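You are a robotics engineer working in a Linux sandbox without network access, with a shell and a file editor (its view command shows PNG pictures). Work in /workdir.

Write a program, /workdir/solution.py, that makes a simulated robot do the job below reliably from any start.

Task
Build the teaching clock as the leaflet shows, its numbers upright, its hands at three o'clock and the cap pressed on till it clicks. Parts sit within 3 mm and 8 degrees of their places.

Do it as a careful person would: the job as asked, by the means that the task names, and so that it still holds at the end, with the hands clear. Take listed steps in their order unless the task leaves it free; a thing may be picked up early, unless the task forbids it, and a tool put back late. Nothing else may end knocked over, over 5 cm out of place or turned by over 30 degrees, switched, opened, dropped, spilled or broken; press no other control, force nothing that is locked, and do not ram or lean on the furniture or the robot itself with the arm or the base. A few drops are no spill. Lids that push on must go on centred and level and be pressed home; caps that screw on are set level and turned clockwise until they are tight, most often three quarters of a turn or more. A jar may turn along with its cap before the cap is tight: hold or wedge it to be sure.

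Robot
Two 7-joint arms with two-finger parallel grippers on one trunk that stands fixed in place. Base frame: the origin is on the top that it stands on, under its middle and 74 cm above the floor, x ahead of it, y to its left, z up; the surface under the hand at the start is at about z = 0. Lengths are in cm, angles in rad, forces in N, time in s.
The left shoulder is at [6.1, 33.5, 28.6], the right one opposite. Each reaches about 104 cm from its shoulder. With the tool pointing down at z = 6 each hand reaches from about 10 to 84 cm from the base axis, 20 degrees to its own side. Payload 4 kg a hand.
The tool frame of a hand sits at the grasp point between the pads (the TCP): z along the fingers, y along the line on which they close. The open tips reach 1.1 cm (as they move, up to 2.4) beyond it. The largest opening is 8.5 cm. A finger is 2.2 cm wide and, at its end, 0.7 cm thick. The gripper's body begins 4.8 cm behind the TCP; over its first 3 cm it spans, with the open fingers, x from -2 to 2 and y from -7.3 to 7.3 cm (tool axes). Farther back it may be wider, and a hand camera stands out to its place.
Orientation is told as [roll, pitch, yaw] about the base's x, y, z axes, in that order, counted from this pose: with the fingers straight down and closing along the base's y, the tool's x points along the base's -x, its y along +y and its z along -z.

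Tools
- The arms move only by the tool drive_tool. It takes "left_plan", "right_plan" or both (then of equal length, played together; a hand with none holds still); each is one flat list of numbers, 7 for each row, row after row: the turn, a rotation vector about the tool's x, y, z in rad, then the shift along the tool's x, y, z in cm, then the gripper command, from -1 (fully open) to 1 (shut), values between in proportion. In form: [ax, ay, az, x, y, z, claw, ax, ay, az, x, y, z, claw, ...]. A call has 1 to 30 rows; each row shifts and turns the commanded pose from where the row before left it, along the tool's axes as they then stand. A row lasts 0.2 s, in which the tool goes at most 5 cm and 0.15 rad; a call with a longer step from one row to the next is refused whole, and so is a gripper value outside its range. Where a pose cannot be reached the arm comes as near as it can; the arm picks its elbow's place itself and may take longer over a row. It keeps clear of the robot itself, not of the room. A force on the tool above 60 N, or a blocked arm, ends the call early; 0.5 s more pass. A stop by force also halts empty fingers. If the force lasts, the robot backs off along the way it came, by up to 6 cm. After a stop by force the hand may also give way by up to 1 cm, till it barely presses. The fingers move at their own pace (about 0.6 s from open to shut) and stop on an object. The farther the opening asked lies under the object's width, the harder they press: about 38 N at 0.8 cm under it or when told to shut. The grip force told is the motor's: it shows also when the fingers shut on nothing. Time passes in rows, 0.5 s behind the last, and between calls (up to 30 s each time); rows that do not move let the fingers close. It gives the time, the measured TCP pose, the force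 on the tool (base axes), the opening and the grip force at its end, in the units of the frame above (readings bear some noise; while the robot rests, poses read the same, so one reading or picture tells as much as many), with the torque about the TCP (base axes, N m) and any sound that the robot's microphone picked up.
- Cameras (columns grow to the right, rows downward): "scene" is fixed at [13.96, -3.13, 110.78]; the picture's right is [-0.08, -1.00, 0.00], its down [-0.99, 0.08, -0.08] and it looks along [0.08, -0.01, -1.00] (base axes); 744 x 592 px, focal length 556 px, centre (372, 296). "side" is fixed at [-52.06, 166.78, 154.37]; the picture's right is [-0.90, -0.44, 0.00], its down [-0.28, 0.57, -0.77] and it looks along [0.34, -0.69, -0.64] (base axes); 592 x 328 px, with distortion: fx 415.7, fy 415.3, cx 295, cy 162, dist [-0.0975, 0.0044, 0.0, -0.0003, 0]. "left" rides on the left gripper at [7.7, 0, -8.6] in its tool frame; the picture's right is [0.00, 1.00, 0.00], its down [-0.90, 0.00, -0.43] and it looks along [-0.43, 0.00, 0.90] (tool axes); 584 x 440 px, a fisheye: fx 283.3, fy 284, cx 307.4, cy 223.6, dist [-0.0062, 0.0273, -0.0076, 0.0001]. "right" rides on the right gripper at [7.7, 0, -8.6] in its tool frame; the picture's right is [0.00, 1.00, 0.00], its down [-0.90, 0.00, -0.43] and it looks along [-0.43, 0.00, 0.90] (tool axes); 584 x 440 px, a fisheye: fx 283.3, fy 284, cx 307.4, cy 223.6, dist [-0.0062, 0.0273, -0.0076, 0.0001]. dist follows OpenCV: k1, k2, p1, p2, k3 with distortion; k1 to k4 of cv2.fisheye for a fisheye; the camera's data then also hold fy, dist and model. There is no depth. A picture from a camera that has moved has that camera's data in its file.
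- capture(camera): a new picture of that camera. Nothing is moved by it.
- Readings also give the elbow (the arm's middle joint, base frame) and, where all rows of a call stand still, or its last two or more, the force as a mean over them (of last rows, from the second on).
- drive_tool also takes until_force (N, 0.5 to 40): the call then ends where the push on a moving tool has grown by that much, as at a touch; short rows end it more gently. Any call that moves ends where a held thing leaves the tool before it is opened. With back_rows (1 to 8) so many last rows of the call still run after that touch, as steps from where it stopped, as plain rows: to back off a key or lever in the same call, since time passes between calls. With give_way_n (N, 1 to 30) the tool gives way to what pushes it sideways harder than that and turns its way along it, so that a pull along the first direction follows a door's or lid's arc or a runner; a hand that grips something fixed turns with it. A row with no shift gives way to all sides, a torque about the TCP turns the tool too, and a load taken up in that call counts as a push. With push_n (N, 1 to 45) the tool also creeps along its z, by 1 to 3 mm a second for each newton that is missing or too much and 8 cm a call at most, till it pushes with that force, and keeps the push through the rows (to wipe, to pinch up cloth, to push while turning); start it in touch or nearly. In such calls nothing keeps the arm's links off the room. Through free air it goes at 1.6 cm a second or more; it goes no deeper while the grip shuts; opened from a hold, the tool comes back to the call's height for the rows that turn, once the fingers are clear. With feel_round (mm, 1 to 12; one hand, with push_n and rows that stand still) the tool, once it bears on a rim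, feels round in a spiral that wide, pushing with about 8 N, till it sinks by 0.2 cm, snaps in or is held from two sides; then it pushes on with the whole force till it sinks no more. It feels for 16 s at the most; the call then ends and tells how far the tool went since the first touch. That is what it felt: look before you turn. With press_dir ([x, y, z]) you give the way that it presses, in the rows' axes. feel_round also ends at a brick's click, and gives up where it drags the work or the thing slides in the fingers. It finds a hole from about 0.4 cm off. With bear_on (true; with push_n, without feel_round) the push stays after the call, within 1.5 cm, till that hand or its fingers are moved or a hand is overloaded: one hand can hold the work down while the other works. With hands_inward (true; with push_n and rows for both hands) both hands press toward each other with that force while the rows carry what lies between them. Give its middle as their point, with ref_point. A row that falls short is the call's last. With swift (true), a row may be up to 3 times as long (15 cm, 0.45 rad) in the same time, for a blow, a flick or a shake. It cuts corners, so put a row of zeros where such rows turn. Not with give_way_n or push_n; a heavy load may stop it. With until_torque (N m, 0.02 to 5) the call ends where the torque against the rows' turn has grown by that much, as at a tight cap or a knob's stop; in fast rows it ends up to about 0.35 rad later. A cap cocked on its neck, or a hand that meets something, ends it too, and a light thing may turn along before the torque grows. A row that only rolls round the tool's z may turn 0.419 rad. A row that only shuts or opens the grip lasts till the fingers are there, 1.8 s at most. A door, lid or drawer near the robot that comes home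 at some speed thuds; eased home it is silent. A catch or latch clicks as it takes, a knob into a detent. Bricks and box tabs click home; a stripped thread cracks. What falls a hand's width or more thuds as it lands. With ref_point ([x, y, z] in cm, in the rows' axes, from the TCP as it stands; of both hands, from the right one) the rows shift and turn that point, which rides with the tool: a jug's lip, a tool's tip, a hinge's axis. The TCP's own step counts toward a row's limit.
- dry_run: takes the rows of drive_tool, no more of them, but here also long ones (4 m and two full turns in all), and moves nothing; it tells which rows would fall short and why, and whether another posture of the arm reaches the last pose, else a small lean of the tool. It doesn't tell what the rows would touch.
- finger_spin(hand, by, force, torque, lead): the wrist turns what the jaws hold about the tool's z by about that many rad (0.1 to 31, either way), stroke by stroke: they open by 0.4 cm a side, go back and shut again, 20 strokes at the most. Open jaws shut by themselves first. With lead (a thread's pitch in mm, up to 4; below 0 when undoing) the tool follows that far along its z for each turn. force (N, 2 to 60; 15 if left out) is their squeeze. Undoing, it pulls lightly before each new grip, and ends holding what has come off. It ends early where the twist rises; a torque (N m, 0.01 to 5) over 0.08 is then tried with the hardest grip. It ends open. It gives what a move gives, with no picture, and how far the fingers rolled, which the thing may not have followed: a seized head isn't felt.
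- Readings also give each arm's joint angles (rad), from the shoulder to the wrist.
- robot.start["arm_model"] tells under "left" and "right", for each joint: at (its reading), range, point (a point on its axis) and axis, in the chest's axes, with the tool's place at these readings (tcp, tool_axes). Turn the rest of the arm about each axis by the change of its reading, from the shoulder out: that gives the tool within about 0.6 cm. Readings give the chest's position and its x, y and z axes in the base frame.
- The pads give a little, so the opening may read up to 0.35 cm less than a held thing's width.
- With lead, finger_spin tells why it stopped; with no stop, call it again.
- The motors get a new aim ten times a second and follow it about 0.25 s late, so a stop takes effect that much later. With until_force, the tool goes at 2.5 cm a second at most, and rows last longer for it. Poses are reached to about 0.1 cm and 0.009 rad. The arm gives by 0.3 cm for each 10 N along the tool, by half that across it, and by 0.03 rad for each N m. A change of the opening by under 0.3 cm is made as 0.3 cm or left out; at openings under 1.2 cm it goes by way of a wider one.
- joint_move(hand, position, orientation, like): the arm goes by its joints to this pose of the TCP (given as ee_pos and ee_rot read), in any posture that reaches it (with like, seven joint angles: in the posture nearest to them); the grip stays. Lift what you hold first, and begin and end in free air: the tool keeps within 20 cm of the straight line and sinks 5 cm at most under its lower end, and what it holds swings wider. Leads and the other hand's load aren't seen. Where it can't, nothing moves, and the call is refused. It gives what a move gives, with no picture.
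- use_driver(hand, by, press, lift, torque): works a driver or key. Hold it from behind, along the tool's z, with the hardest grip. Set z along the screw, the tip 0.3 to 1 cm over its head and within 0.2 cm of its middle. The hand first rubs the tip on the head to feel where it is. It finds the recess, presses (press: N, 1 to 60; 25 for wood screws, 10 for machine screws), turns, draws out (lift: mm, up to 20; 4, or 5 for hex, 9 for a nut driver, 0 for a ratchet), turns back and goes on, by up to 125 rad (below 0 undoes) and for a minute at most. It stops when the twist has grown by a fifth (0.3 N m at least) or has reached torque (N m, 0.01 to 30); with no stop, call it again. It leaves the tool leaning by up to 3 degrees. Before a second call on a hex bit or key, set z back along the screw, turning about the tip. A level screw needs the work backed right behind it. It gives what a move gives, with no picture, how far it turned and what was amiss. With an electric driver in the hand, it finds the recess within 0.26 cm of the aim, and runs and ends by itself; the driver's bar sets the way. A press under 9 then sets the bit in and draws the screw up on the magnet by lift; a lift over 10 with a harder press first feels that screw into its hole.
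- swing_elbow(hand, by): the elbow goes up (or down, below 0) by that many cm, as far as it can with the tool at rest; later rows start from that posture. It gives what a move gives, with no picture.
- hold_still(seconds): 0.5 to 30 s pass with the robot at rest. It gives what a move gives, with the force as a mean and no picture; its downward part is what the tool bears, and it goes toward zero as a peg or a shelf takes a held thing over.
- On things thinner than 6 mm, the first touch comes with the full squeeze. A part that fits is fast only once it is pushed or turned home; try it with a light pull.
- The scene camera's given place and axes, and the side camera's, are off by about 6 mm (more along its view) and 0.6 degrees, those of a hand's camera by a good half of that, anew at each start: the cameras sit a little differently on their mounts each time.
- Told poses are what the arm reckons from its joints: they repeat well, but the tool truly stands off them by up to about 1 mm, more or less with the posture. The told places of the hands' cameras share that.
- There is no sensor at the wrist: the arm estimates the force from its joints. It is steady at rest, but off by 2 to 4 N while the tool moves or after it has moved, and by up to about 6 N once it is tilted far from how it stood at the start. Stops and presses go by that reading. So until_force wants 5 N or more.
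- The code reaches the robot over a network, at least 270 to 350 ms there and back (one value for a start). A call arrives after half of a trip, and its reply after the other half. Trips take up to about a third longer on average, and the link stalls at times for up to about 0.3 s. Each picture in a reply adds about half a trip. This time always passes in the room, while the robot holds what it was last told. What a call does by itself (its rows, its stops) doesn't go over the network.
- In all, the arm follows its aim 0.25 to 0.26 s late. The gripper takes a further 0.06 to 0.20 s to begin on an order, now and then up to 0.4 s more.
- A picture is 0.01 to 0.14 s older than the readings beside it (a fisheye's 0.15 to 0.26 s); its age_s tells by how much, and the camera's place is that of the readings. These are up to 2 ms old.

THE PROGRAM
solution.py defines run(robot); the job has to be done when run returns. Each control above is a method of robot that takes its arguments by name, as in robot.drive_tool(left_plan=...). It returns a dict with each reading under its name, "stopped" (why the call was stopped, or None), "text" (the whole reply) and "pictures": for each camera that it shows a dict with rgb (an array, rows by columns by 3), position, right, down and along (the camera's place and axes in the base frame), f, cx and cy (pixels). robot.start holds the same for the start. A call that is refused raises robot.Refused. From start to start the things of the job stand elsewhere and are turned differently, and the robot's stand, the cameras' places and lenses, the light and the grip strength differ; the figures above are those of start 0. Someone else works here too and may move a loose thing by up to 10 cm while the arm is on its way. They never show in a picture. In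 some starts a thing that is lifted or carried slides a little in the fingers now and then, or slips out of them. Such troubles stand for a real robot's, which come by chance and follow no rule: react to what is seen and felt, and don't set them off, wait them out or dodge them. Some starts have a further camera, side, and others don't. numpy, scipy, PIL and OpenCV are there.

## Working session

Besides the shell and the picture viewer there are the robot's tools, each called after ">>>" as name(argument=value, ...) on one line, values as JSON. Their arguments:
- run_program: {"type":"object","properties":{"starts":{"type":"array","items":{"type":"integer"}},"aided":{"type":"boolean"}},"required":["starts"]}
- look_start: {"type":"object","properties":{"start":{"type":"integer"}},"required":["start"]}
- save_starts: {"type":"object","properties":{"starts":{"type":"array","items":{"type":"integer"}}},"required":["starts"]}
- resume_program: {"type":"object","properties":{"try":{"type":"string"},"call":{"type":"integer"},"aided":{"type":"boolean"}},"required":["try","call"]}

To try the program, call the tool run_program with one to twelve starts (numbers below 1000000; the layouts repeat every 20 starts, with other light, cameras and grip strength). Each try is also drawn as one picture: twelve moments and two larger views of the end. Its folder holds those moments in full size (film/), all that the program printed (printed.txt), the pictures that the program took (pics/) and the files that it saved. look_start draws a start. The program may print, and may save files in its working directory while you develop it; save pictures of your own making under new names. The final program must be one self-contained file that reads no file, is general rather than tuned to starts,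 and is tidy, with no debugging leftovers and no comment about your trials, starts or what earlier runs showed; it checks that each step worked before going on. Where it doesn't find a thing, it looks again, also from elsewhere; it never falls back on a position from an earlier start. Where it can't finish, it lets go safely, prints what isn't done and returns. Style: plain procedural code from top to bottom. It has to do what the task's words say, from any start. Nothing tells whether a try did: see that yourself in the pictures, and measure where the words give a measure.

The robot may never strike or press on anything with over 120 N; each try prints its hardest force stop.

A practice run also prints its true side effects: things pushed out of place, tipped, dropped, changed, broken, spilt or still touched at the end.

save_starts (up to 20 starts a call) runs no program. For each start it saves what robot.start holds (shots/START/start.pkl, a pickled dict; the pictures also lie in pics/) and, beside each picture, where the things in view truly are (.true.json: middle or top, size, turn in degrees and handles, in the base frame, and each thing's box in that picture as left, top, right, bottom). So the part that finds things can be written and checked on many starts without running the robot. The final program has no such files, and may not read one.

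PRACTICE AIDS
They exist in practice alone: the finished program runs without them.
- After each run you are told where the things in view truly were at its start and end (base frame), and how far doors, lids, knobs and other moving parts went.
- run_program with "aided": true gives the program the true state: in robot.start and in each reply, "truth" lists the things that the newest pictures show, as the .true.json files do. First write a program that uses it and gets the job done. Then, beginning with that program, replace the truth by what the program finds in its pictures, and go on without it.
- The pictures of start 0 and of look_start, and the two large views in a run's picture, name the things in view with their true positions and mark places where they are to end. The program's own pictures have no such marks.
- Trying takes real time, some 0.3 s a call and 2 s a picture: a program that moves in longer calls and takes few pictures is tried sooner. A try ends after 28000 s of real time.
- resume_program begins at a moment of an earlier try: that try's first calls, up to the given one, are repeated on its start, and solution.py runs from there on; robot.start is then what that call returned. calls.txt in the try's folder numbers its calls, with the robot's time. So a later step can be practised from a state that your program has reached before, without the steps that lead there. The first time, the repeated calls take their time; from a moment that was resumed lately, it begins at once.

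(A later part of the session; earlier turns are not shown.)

View /tmp/m3.png

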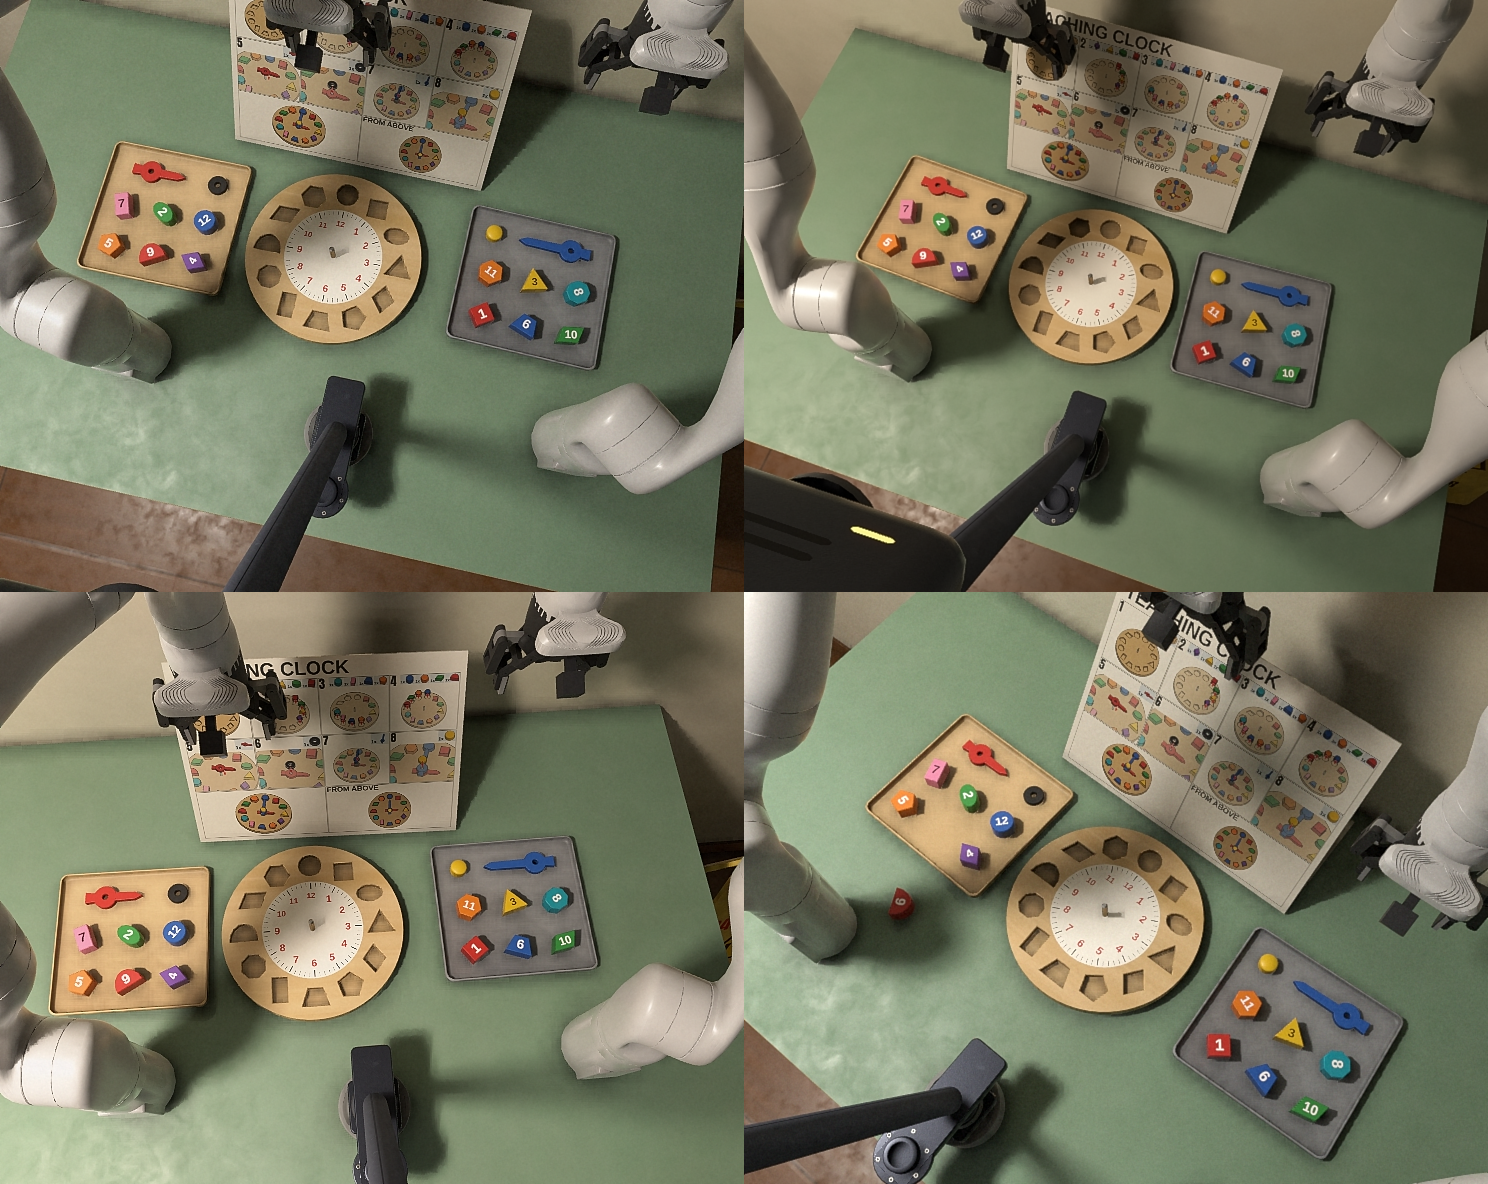

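View /tmp/m4.png

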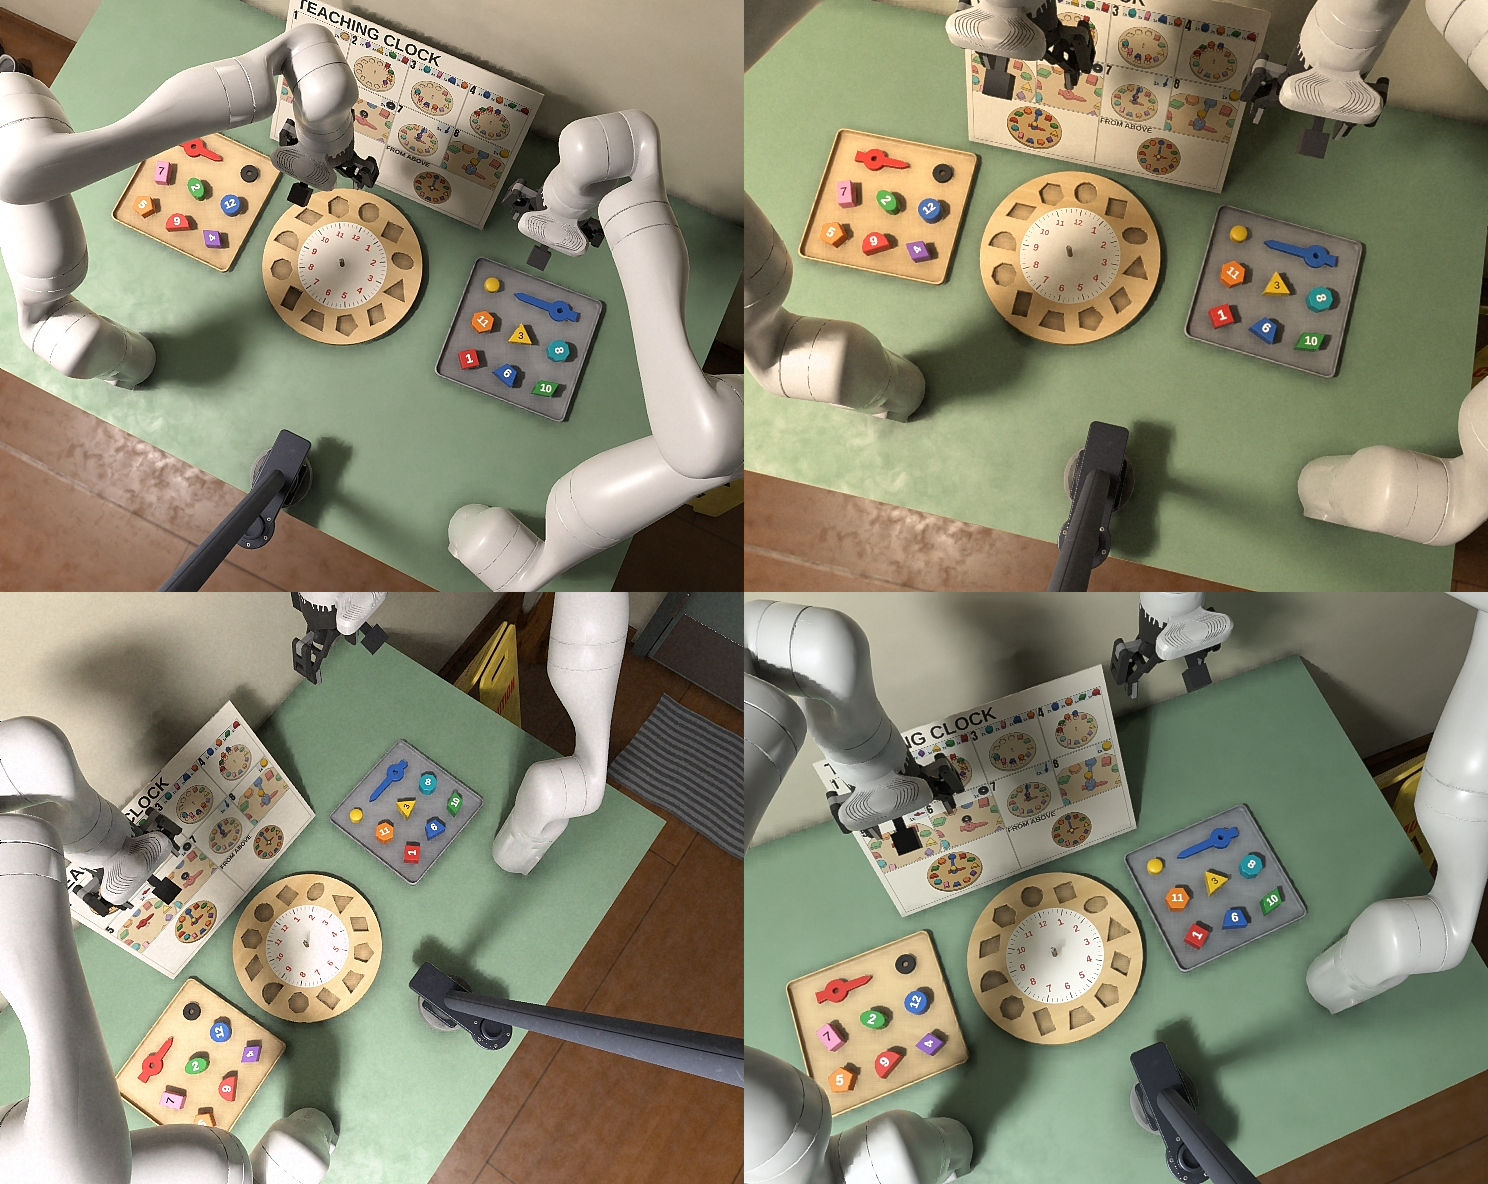

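>>> look_start(start=5)

```text
time_s: 0.0
left_ee_pos: [42.32, 18.1, 31.16]
left_ee_rot: [0.0, 0.0, 0.002]
left_wrist_force: [0.0, 0.0, 0.0]
left_torque: [0.0, 0.0, 0.0]
left_finger_gap: 8.53
left_gripper_force: 0.0
left_joint angles: [-0.307, 0.342, -0.955, 1.583, 0.284, 1.363, 2.461]
left_elbow: [18.7, 37.9, 68.4]
right_ee_pos: [47.62, -26.15, 27.51]
right_ee_rot: [0.0, 0.0, 0.0]
right_wrist_force: [0.0, 0.0, 0.0]
right_torque: [0.0, 0.0, 0.0]
right_finger_gap: 8.53
right_gripper_force: 0.1
right_joint angles: [-0.628, 0.681, -1.393, 1.576, 0.674, 1.456, 2.334]
right_elbow: [26.41, -49.09, 61.69]
chest position: [0.01, 0.0, 28.58]
chest axes: [[1.0, 0.0004, 0.0], [-0.0004, 1.0, 0.0], [0.0, 0.0, 1.0]]
pictures: runs/002_start5/pics/000_scene.png, runs/002_start5/pics/000_right.png, runs/002_start5/pics/000_left.png, runs/002_start5/pics/000_side.png
```

```bash
mkdir -p /workdir/dev; cd /workdir; cat > dev/base.py <<'E'
import time, pickle
import numpy as np, cv2
from scipy.spatial.transform import Rotation as Rot
R0=np.diag([-1.,1.,-1.])
def rot(rpy): return Rot.from_euler('xyz',rpy).as_matrix()@R0
S={}
def pose(h): 
    r=S['last']; return np.array(r[h+'_ee_pos'],float), rot(r[h+'_ee_rot'])
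def rows_to(p0,Ra,p1,Rb,g,step=4.0,astep=0.14,nmin=1):
    rv=Rot.from_matrix(Ra.T@Rb).as_rotvec()
    n=max(nmin,int(np.ceil(max(np.linalg.norm(p1-p0)/step,np.linalg.norm(rv)/astep))))
    out=[];R=Ra
    for i in range(n):
        out.append(list(rv/n)+list(R.T@(p1-p0)/n)+[g])
        R=R@Rot.from_rotvec(rv/n).as_matrix()
    return out
def move(robot,h,p,R,g,step=4.0,**kw):
    p0,Ra=pose(h)
    rows=rows_to(p0,Ra,np.array(p,float),R,g,step)
    for i in range(0,len(rows),30):
        t=time.time()
        r=robot.drive_tool(**{h+'_plan':[float(x) for row in rows[i:i+30] for x in row]},**kw)
        S['last']=r
    print('move',h,np.round(p,2),'->',r[h+'_ee_pos'],r[h+'_ee_rot'],'F',r[h+'_wrist_force'],'gap',r[h+'_finger_gap'],'t',r['time_s'],r['stopped'],list(r['pictures']))
    return r
def snap(robot,cam,name):
    r=robot.capture(camera=cam)
    pickle.dump({k:v for k,v in r.items()},open(name+'.pkl','wb'))
    return r
E
cat dev/base.py > solution.py; cat >> solution.py <<'E'
def run(robot):
    S['last']=robot.start
    print(robot.start.get('truth'))
    r=move(robot,'left',[35,35,28],rot([0,0,0]),-1)
    print(r['text']); print(r.keys())
    r=move(robot,'right',[35,-25,28],rot([0,0,0]),-1)
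    r=snap(robot,'scene','scene'); print(r['text'],r.keys())
    for i,y in enumerate([20,10,0]):
        move(robot,'left',[36,y,17],rot([0,-0.45,0]),-1); snap(robot,'left',f'leafA{i}')
    for i,y in enumerate([0,10,20]):
        move(robot,'left',[42,y,24],rot([0,-0.55,0]),-1); snap(robot,'left',f'leafB{i}')
    move(robot,'left',[30,7,22],rot([0,0.35,0]),-1); snap(robot,'left','face0')
    move(robot,'left',[27,7,10],rot([0,0,0]),-1); snap(robot,'left','face1')
    move(robot,'left',[27,7,7.6],rot([0,0,0]),-1); snap(robot,'left','face2')
    move(robot,'left',[27,7,12],rot([0,0,0]),-1)
    move(robot,'left',[30,35,14],rot([0,0.35,0]),-1); snap(robot,'left','tray0')
    move(robot,'left',[37,38,4.5],rot([0,0.0,0]),-1); snap(robot,'left','hour')
    move(robot,'left',[37,28,4.5],rot([0,0.0,0]),-1); snap(robot,'left','ring')
    move(robot,'left',[35,35,28],rot([0,0,0]),-1)
    move(robot,'right',[30,-23,14],rot([0,0.35,0]),-1); snap(robot,'right','tray1')
    move(robot,'right',[36.5,-27,4.5],rot([0,0.0,0]),-1); snap(robot,'right','minute')
    move(robot,'right',[36.5,-17,5],rot([0,0.0,0]),-1); snap(robot,'right','cap')
    move(robot,'right',[35,-25,28],rot([0,0,0]),-1)
E
```

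```text
(no output)
```

>>> run_program(starts=[5], aided=true)

```text
start 5: the program ran to its end; ended at 40 s after 36 calls; force stops 0; side effects: none; picture: runs/003_start5/film.png
truly, at the start (base frame, cm): teaching clock face middle [26.8, 7.0, 2.9], turned -90.0 degrees; oblong number block middle [29.9, 42.1, 1.6], turned -70.0 degrees; oval number block middle [29.8, 35.2, 1.6], turned -125.0 degrees; round number block middle [29.8, 28.3, 1.6], turned -40.0 degrees; pentagon number block middle [23.2, 42.1, 1.6], turned -105.0 degrees; half-round number block middle [23.1, 35.4, 1.6], turned -60.0 degrees; diamond number block middle [22.9, 28.4, 1.6], turned -15.0 degrees; hexagon number block middle [29.5, -17.0, 1.6], turned -120.0 degrees; triangle number block middle [29.5, -23.8, 1.6], turned -80.0 degrees; octagon number block middle [28.3, -30.7, 1.6], turned -155.0 degrees; square number block middle [22.6, -16.4, 1.6], turned -60.0 degrees; trapezium number block middle [22.1, -23.3, 1.6], turned -115.0 degrees; slanted number block middle [21.5, -30.1, 1.6], turned -85.0 degrees; hour hand middle [36.7, 38.3, 0.9], turned 180.0 degrees; spacer ring middle [36.7, 28.4, 0.8], turned -90.0 degrees; minute hand middle [35.6, -26.8, 0.9], turned -5.0 degrees
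truly, at the end (base frame, cm): teaching clock face middle [26.8, 7.0, 2.9], turned -90.0 degrees; oblong number block middle [29.9, 42.1, 1.6], turned -70.0 degrees; oval number block middle [29.8, 35.2, 1.6], turned -125.0 degrees; round number block middle [29.8, 28.3, 1.6], turned -40.0 degrees; pentagon number block middle [23.2, 42.1, 1.6], turned -105.0 degrees; half-round number block middle [23.1, 35.4, 1.6], turned -60.0 degrees; diamond number block middle [22.9, 28.4, 1.6], turned -15.0 degrees; hexagon number block middle [29.5, -17.0, 1.6], turned -120.0 degrees; triangle number block middle [26.5, -21.7, 1.6], turned -80.0 degrees; octagon number block middle [28.3, -30.7, 1.6], turned -155.0 degrees; square number block middle [22.6, -16.4, 1.6], turned -60.0 degrees; trapezium number block middle [22.1, -23.3, 1.6], turned -115.0 degrees; slanted number block middle [21.5, -30.1, 1.6], turned -85.0 degrees; hour hand middle [36.7, 38.3, 0.9], turned 180.0 degrees; spacer ring middle [36.7, 28.4, 0.8], turned -90.0 degrees; minute hand middle [35.6, -26.8, 0.9], turned -5.0 degrees
gles', 'left_elbow', 'right_ee_pos', 'right_ee_rot', 'right_wrist_force', 'right_torque', 'right_finger_gap', 'right_gripper_force', 'right_joint angles', 'right_elbow', "left joints allow a turn about the tool's z of", 'chest position', 'chest axes', 'truth', 'pictures'])
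move right [ 35 -25  28] -> [34.97, -25.01, 28.01] [-0.001, -0.001, 0.0] F [0.4, -0.2, 0.1] gap 8.53 t 4.0 None []
taken dict_keys(['stopped', 'text', 'taken', 'truth', 'pictures'])
move left [36 20 17] -> [35.96, 20.05, 16.95] [0.005, -0.45, -0.005] F [0.5, 2.9, -0.7] gap 8.53 t 6.4 None []
move left [36 10 17] -> [36.0, 9.91, 17.1] [-0.003, -0.455, 0.0] F [1.6, 3.2, -2.1] gap 8.53 t 8.4 None []
move left [36  0 17] -> [35.99, 0.03, 16.98] [0.002, -0.447, -0.002] F [0.4, 2.2, 0.1] gap 8.53 t 10.5 None []
move left [42  0 24] -> [42.1, 0.1, 24.12] [-0.005, -0.546, 0.007] F [-1.3, 3.5, -4.2] gap 8.53 t 12.5 None []
move left [42 10 24] -> [41.92, 10.02, 23.94] [-0.002, -0.55, 0.002] F [1.1, 1.5, -3.6] gap 8.53 t 14.5 None []
move left [42 20 24] -> [42.06, 19.96, 24.04] [-0.002, -0.55, 0.002] F [0.3, 2.8, -3.5] gap 8.53 t 16.5 None []
move left [30  7 22] -> [29.96, 6.97, 21.97] [0.009, 0.349, -0.002] F [0.0, 2.3, -2.2] gap 8.53 t 19.4 None []
move left [27  7 10] -> [27.05, 7.01, 9.88] [-0.003, 0.003, -0.002] F [0.9, 1.2, -0.8] gap 8.53 t 21.4 None []
move left [27.   7.   7.6] -> [26.99, 7.06, 7.62] [-0.002, -0.004, 0.008] F [-0.8, 0.7, -1.3] gap 8.53 t 22.9 None []
move left [27  7 12] -> [27.02, 6.94, 12.15] [-0.004, -0.004, -0.002] F [-0.5, 1.6, -2.2] gap 8.53 t 24.6 None []
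move left [30 35 14] -> [29.12, 26.82, 13.49] [0.01, 0.253, 0.005] F [0.9, -1.2, -2.0] gap 8.53 t 26.9 None []
move left [37.  38.   4.5] -> [30.19, 28.18, 12.33] [0.032, 0.22, 0.01] F [-1.5, -0.6, 0.3] gap 8.53 t 28.3 None []
move left [37.  28.   4.5] -> [37.05, 27.71, 4.59] [0.03, -0.004, 0.009] F [-0.2, 2.4, -2.2] gap 8.53 t 30.3 None []
move left [35 35 28] -> [37.04, 27.71, 4.61] [0.03, -0.005, 0.009] F [-0.2, 2.7, -2.4] gap 8.53 t 31.8 None []
move right [ 30 -23  14] -> [30.0, -22.99, 13.95] [-0.001, 0.356, -0.004] F [0.6, 0.8, 0.8] gap 8.53 t 33.4 None []
move right [ 36.5 -27.    4.5] -> [36.66, -26.95, 4.54] [0.001, -0.003, 0.0] F [-0.2, 0.4, 0.1] gap 8.53 t 35.6 None []
move right [ 36.5 -17.    5. ] -> [36.41, -17.02, 4.97] [0.0, -0.005, 0.0] F [0.3, -0.1, -0.5] gap 8.53 t 37.6 None []
move right [ 35 -25  28] -> [35.1, -25.04, 27.97] [0.003, -0.003, 0.002] F [0.5, 0.3, -0.6] gap 8.53 t 40.2 None []
```

```bash
cd /workdir/runs/003_start5; ls . pics film; cat printed.txt | cut -c1-1500 | head -40; cat calls.txt | cut -c1-300
```

```text
.:
calls.txt
cap.pkl
face0.pkl
face1.pkl
face2.pkl
film
film.png
hour.pkl
leafA0.pkl
leafA1.pkl
leafA2.pkl
leafB0.pkl
leafB1.pkl
leafB2.pkl
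minute.pkl
pics
printed.txt
ring.pkl
scene.pkl
solution.py
tray0.pkl
tray1.pkl

film:
00_0s.png
01_4s.png
02_4s.png
03_10s.png
04_17s.png
05_22s.png
06_22s.png
07_27s.png
08_33s.png
09_40s.png
10_40s.png
11_40s.png

pics:
000_left.json
000_left.png
000_right.json
000_right.png
000_scene.json
000_scene.png
000_side.json
000_side.png
003_scene.json
003_scene.png
005_left.json
005_left.png
007_left.json
007_left.png
010_left.json
010_left.png
012_left.json
012_left.png
014_left.json
014_left.png
017_left.json
017_left.png
019_left.json
019_left.png
021_left.json
021_left.png
024_left.json
024_left.png
028_left.json
028_left.png
030_left.json
030_left.png
032_left.json
032_left.png
036_right.json
036_right.png
038_right.json
038_right.png
040_right.json
040_right.png
[{'name': 'teaching clock face', 'centre': [26.8, 7.0, 2.9], 'size': [28.0, 28.0, 5.8], 'yaw': -90.0, 'tilt': 0, 'foot_top_z': [0.0, 5.8]}, {'name': 'oblong number block', 'centre': [29.9, 42.1, 1.6], 'size': [2.2, 3.7, 2.4], 'yaw': -70.0, 'tilt': 0, 'foot_top_z': [0.4, 2.8]}, {'name': 'oval number block', 'centre': [29.8, 35.2, 1.6], 'size': [4.0, 2.6, 2.4], 'yaw': -125.0, 'tilt': 0, 'foot_top_z': [0.4, 2.8]}, {'name': 'round number block', 'centre': [29.8, 28.3, 1.6], 'size': [3.5, 3.5, 2.4], 'yaw': -40.0, 'tilt': 0, 'foot_top_z': [0.4, 2.8]}, {'name': 'pentagon number block', 'centre': [23.2, 42.1, 1.6], 'size': [3.7, 3.5, 2.4], 'yaw': -105.0, 'tilt': 0, 'foot_top_z': [0.4, 2.8]}, {'name': 'half-round number block', 'centre': [23.1, 35.4, 1.6], 'size': [4.2, 2.7, 2.4], 'yaw': -60.0, 'tilt': 0, 'foot_top_z': [0.4, 2.8]}, {'name': 'diamond number block', 'centre': [22.9, 28.4, 1.6], 'size': [3.4, 4.3, 2.4], 'yaw': -15.0, 'tilt': 0, 'foot_top_z': [0.4, 2.8]}, {'name': 'hexagon number block', 'centre': [29.5, -17.0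, 1.6], 'size': [4.0, 3.4, 2.4], 'yaw': -120.0, 'tilt': 0, 'foot_top_z': [0.4, 2.8]}, {'name': 'triangle number block', 'centre': [29.5, -23.8, 1.6], 'size': [4.0, 3.4, 2.4], 'yaw': -80.0, 'tilt': 0, 'foot_top_z': [0.4, 2.8]}, {'name': 'octagon number block', 'centre': [28.3, -30.7, 1.6], 'size': [3.5, 3.5, 2.4], 'yaw': -155.0, 'tilt': 0, 'foot_top_z': [0.4, 2.8]}, {'name': 'square number block', 'centre': [22.6, -16.4, 1.6], 'size': [2.9, 2.9, 2.4], 'yaw': -60.0, 't
move left [35 35 28] -> [35.0, 34.99, 27.94] [0.0, -0.002, 0.002] F [1.1, 0.3, -2.4] gap 8.53 t 2.2 None []
time_s: 2.2
left_ee_pos: [35.0, 34.99, 27.94]
left_ee_rot: [0.0, -0.002, 0.002]
left_wrist_force: [1.1, 0.3, -2.4]
left_torque: [0.01, 0.18, -0.11]
left_finger_gap: 8.53
left_gripper_force: 0.0
left_joint angles: [-1.388, 0.136, -1.422, 1.93, 0.145, 1.194, 3.053]
left_elbow: [5.89, 38.2, 70.4]
right_ee_pos: [47.62, -26.15, 27.5]
right_ee_rot: [0.0, 0.0, 0.0]
right_wrist_force: [-0.1, -0.1, -0.1]
right_torque: [-0.01, -0.03, -0.02]
right_finger_gap: 8.53
right_gripper_force: 0.1
right_joint angles: [-0.627, 0.681, -1.393, 1.576, 0.674, 1.456, 2.334]
right_elbow: [26.41, -49.09, 61.69]
left joints allow a turn about the tool's z of: [1.222, -6.109]
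chest position: [0.01, 0.0, 28.58]
chest axes: [[1.0, 0.0, 0.0], [0.0, 1.0, 0.0], [0.0, 0.0, 1.0]]
dict_keys(['stopped', 'text', 'time_s', 'left_ee_pos', 'left_ee_rot', 'left_wrist_force', 'left_torque', 'left_finger_gap', 'left_gripper_force', 'left_joint angles', 'left_elbow', 'right_ee_pos', 'right_ee_rot', 'right_wrist_force', 'right_torque', 'right_finger_gap', 'right_gripper_force', 'right_joint angles', 'right_elbow', "left joints allow a turn about the tool's z of", 'chest position', 'chest axes', 'truth', 'pictures'])
move right [ 35 -25  28] -> [34.97, -25.01, 28.01] [-0.001, -0.001, 0.0] F [0.4, -0.2, 0.1] gap 8.53 t 4.0 None []
taken dict_keys(['stopped', 'text', 'taken', 'truth', 'pictures'])
move left [36 20 17] -> [35.96, 20.05, 16.95] [0.005, -0.45, -0.005] F [0.5, 2.9, -0.7] gap 8.53 t 6.4 None []
move left [36 10 17] -> [36.0, 9.91, 17.1] [-0.003, -0.455, 0.0] F [1.6, 3.2, -2.1] gap 8.53 t 8.4 None []
move left [36  0 17] -> [35.99, 0.03, 16.98] [0.002, -0.447, -0.002] F [0.4, 2.2, 0.1] gap 8.53 t 10.5 None []
move left [42  0 24] -> [42.1, 0.1, 24.12] [-0.005, -0.546, 0.007] F [-1.3, 3.5, -4.2] gap 8.53 t 12.5 None []
move left [42 10 24] -> [41.92, 10.02, 23.94] [-0.002, -0.55, 0.002] F [1.1, 1.5, -3.6] gap 8.53 t 14.5 None []
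move left [42 20 24] -> [42.06, 19.96, 24.04] [-0.002, -0.55, 0.002] F [0.3, 2.8, -3.5] gap 8.53 t 16.5 None []
move left [30  7 22] -> [29.96, 6.97, 21.97] [0.009, 0.349, -0.002] F [0.0, 2.3, -2.2] gap 8.53 t 19.4 None []
move left [27  7 10] -> [27.05, 7.01, 9.88] [-0.003, 0.003, -0.002] F [0.9, 1.2, -0.8] gap 8.53 t 21.4 None []
move left [27.   7.   7.6] -> [26.99, 7.06, 7.62] [-0.002, -0.004, 0.008] F [-0.8, 0.7, -1.3] gap 8.53 t 22.9 None []
move left [27  7 12] -> [27.02, 6.94, 12.15] [-0.004, -0.004, -0.002] F [-0.5, 1.6, -2.2] gap 8.53 t 24.6 None []
move left [30 35 14] -> [29.12, 26.82, 13.49] [0.01, 0.253, 0.005] F [0.9, -1.2, -2.0] gap 8.53 t 26.9 None []
move left [37.  38.   4.5] -> [30.19, 28.18, 12.33] [0.032, 0.22, 0.01] F [-1.5, -0.6, 0.3] gap 8.53 t 28.3 None []
move left [37.  28.   4.5] -> [37.05, 27.71, 4.59] [0.03, -0.004, 0.009] F [-0.2, 2.4, -2.2] gap 8.53 t 30.3 None []
move left [35 35 28] -> [37.04, 27.71, 4.61] [0.03, -0.005, 0.009] F [-0.2, 2.7, -2.4] gap 8.53 t 31.8 None []
move right [ 30 -23  14] -> [30.0, -22.99, 13.95] [-0.001, 0.356, -0.004] F [0.6, 0.8, 0.8] gap 8.53 t 33.4 None []
1 2.2 s drive_tool
2 4.0 s drive_tool
3 4.3 s capture
4 6.4 s drive_tool
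5 6.7 s capture
6 8.4 s drive_tool
7 8.7 s capture
8 10.5 s drive_tool
9 10.8 s capture
10 12.5 s drive_tool
11 12.8 s capture
12 14.5 s drive_tool
13 14.8 s capture
14 16.5 s drive_tool
15 16.9 s capture
16 19.4 s drive_tool
17 19.6 s capture
18 21.4 s drive_tool
19 21.8 s capture
20 22.9 s drive_tool
21 23.2 s capture
22 24.6 s drive_tool
23 26.9 s drive_tool
24 27.2 s capture
25 28.3 s drive_tool
26 28.6 s capture
27 30.3 s drive_tool
28 30.7 s capture
29 31.8 s drive_tool
30 33.4 s drive_tool
31 33.7 s capture
32 35.6 s drive_tool
33 35.9 s capture
34 37.6 s drive_tool
35 37.9 s capture
36 40.2 s drive_tool
```

View /workdir/runs/003_start5/film.png

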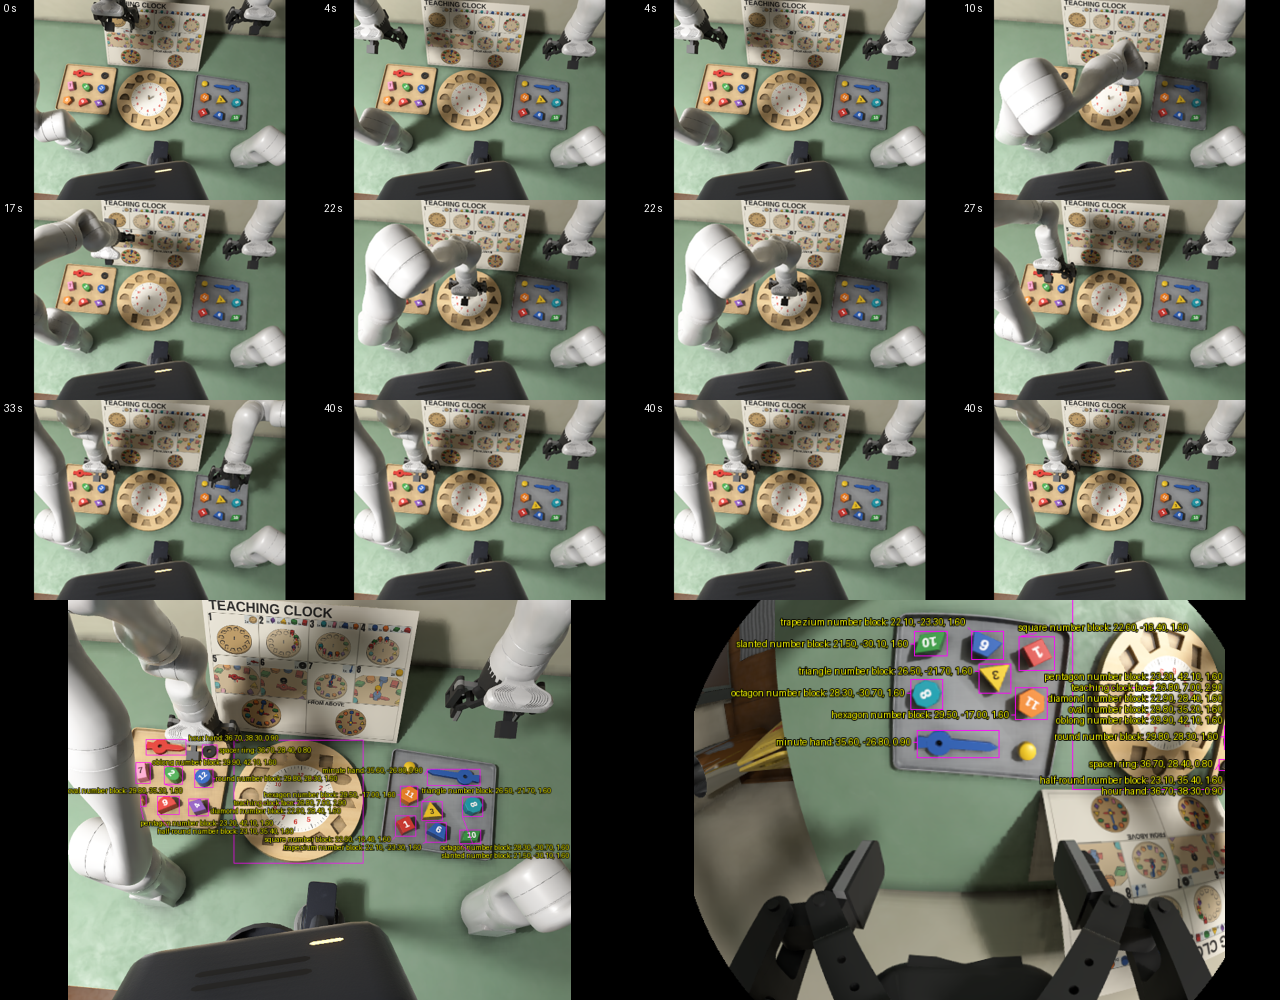

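```bash
cd /workdir/runs/003_start5/pics; python3 -c "
import cv2,numpy as np
def m(L,o,s=1.3):
    I=[cv2.resize(cv2.imread(f)[::-1,::-1],None,fx=s,fy=s,interpolation=cv2.INTER_CUBIC) for f in L]
    cv2.imwrite(o,np.vstack([np.hstack(I[:2]),np.hstack(I[2:])]))
m(['005_left.png','010_left.png','017_left.png','012_left.png'],'/tmp/a.png',1.6)
m(['019_left.png','021_left.png','024_left.png','028_left.png'],'/tmp/b.png',1.5)
m(['032_left.png','036_right.png','038_right.png','040_right.png'],'/tmp/c.png',1.5)
"
```

```text
(no output)
```

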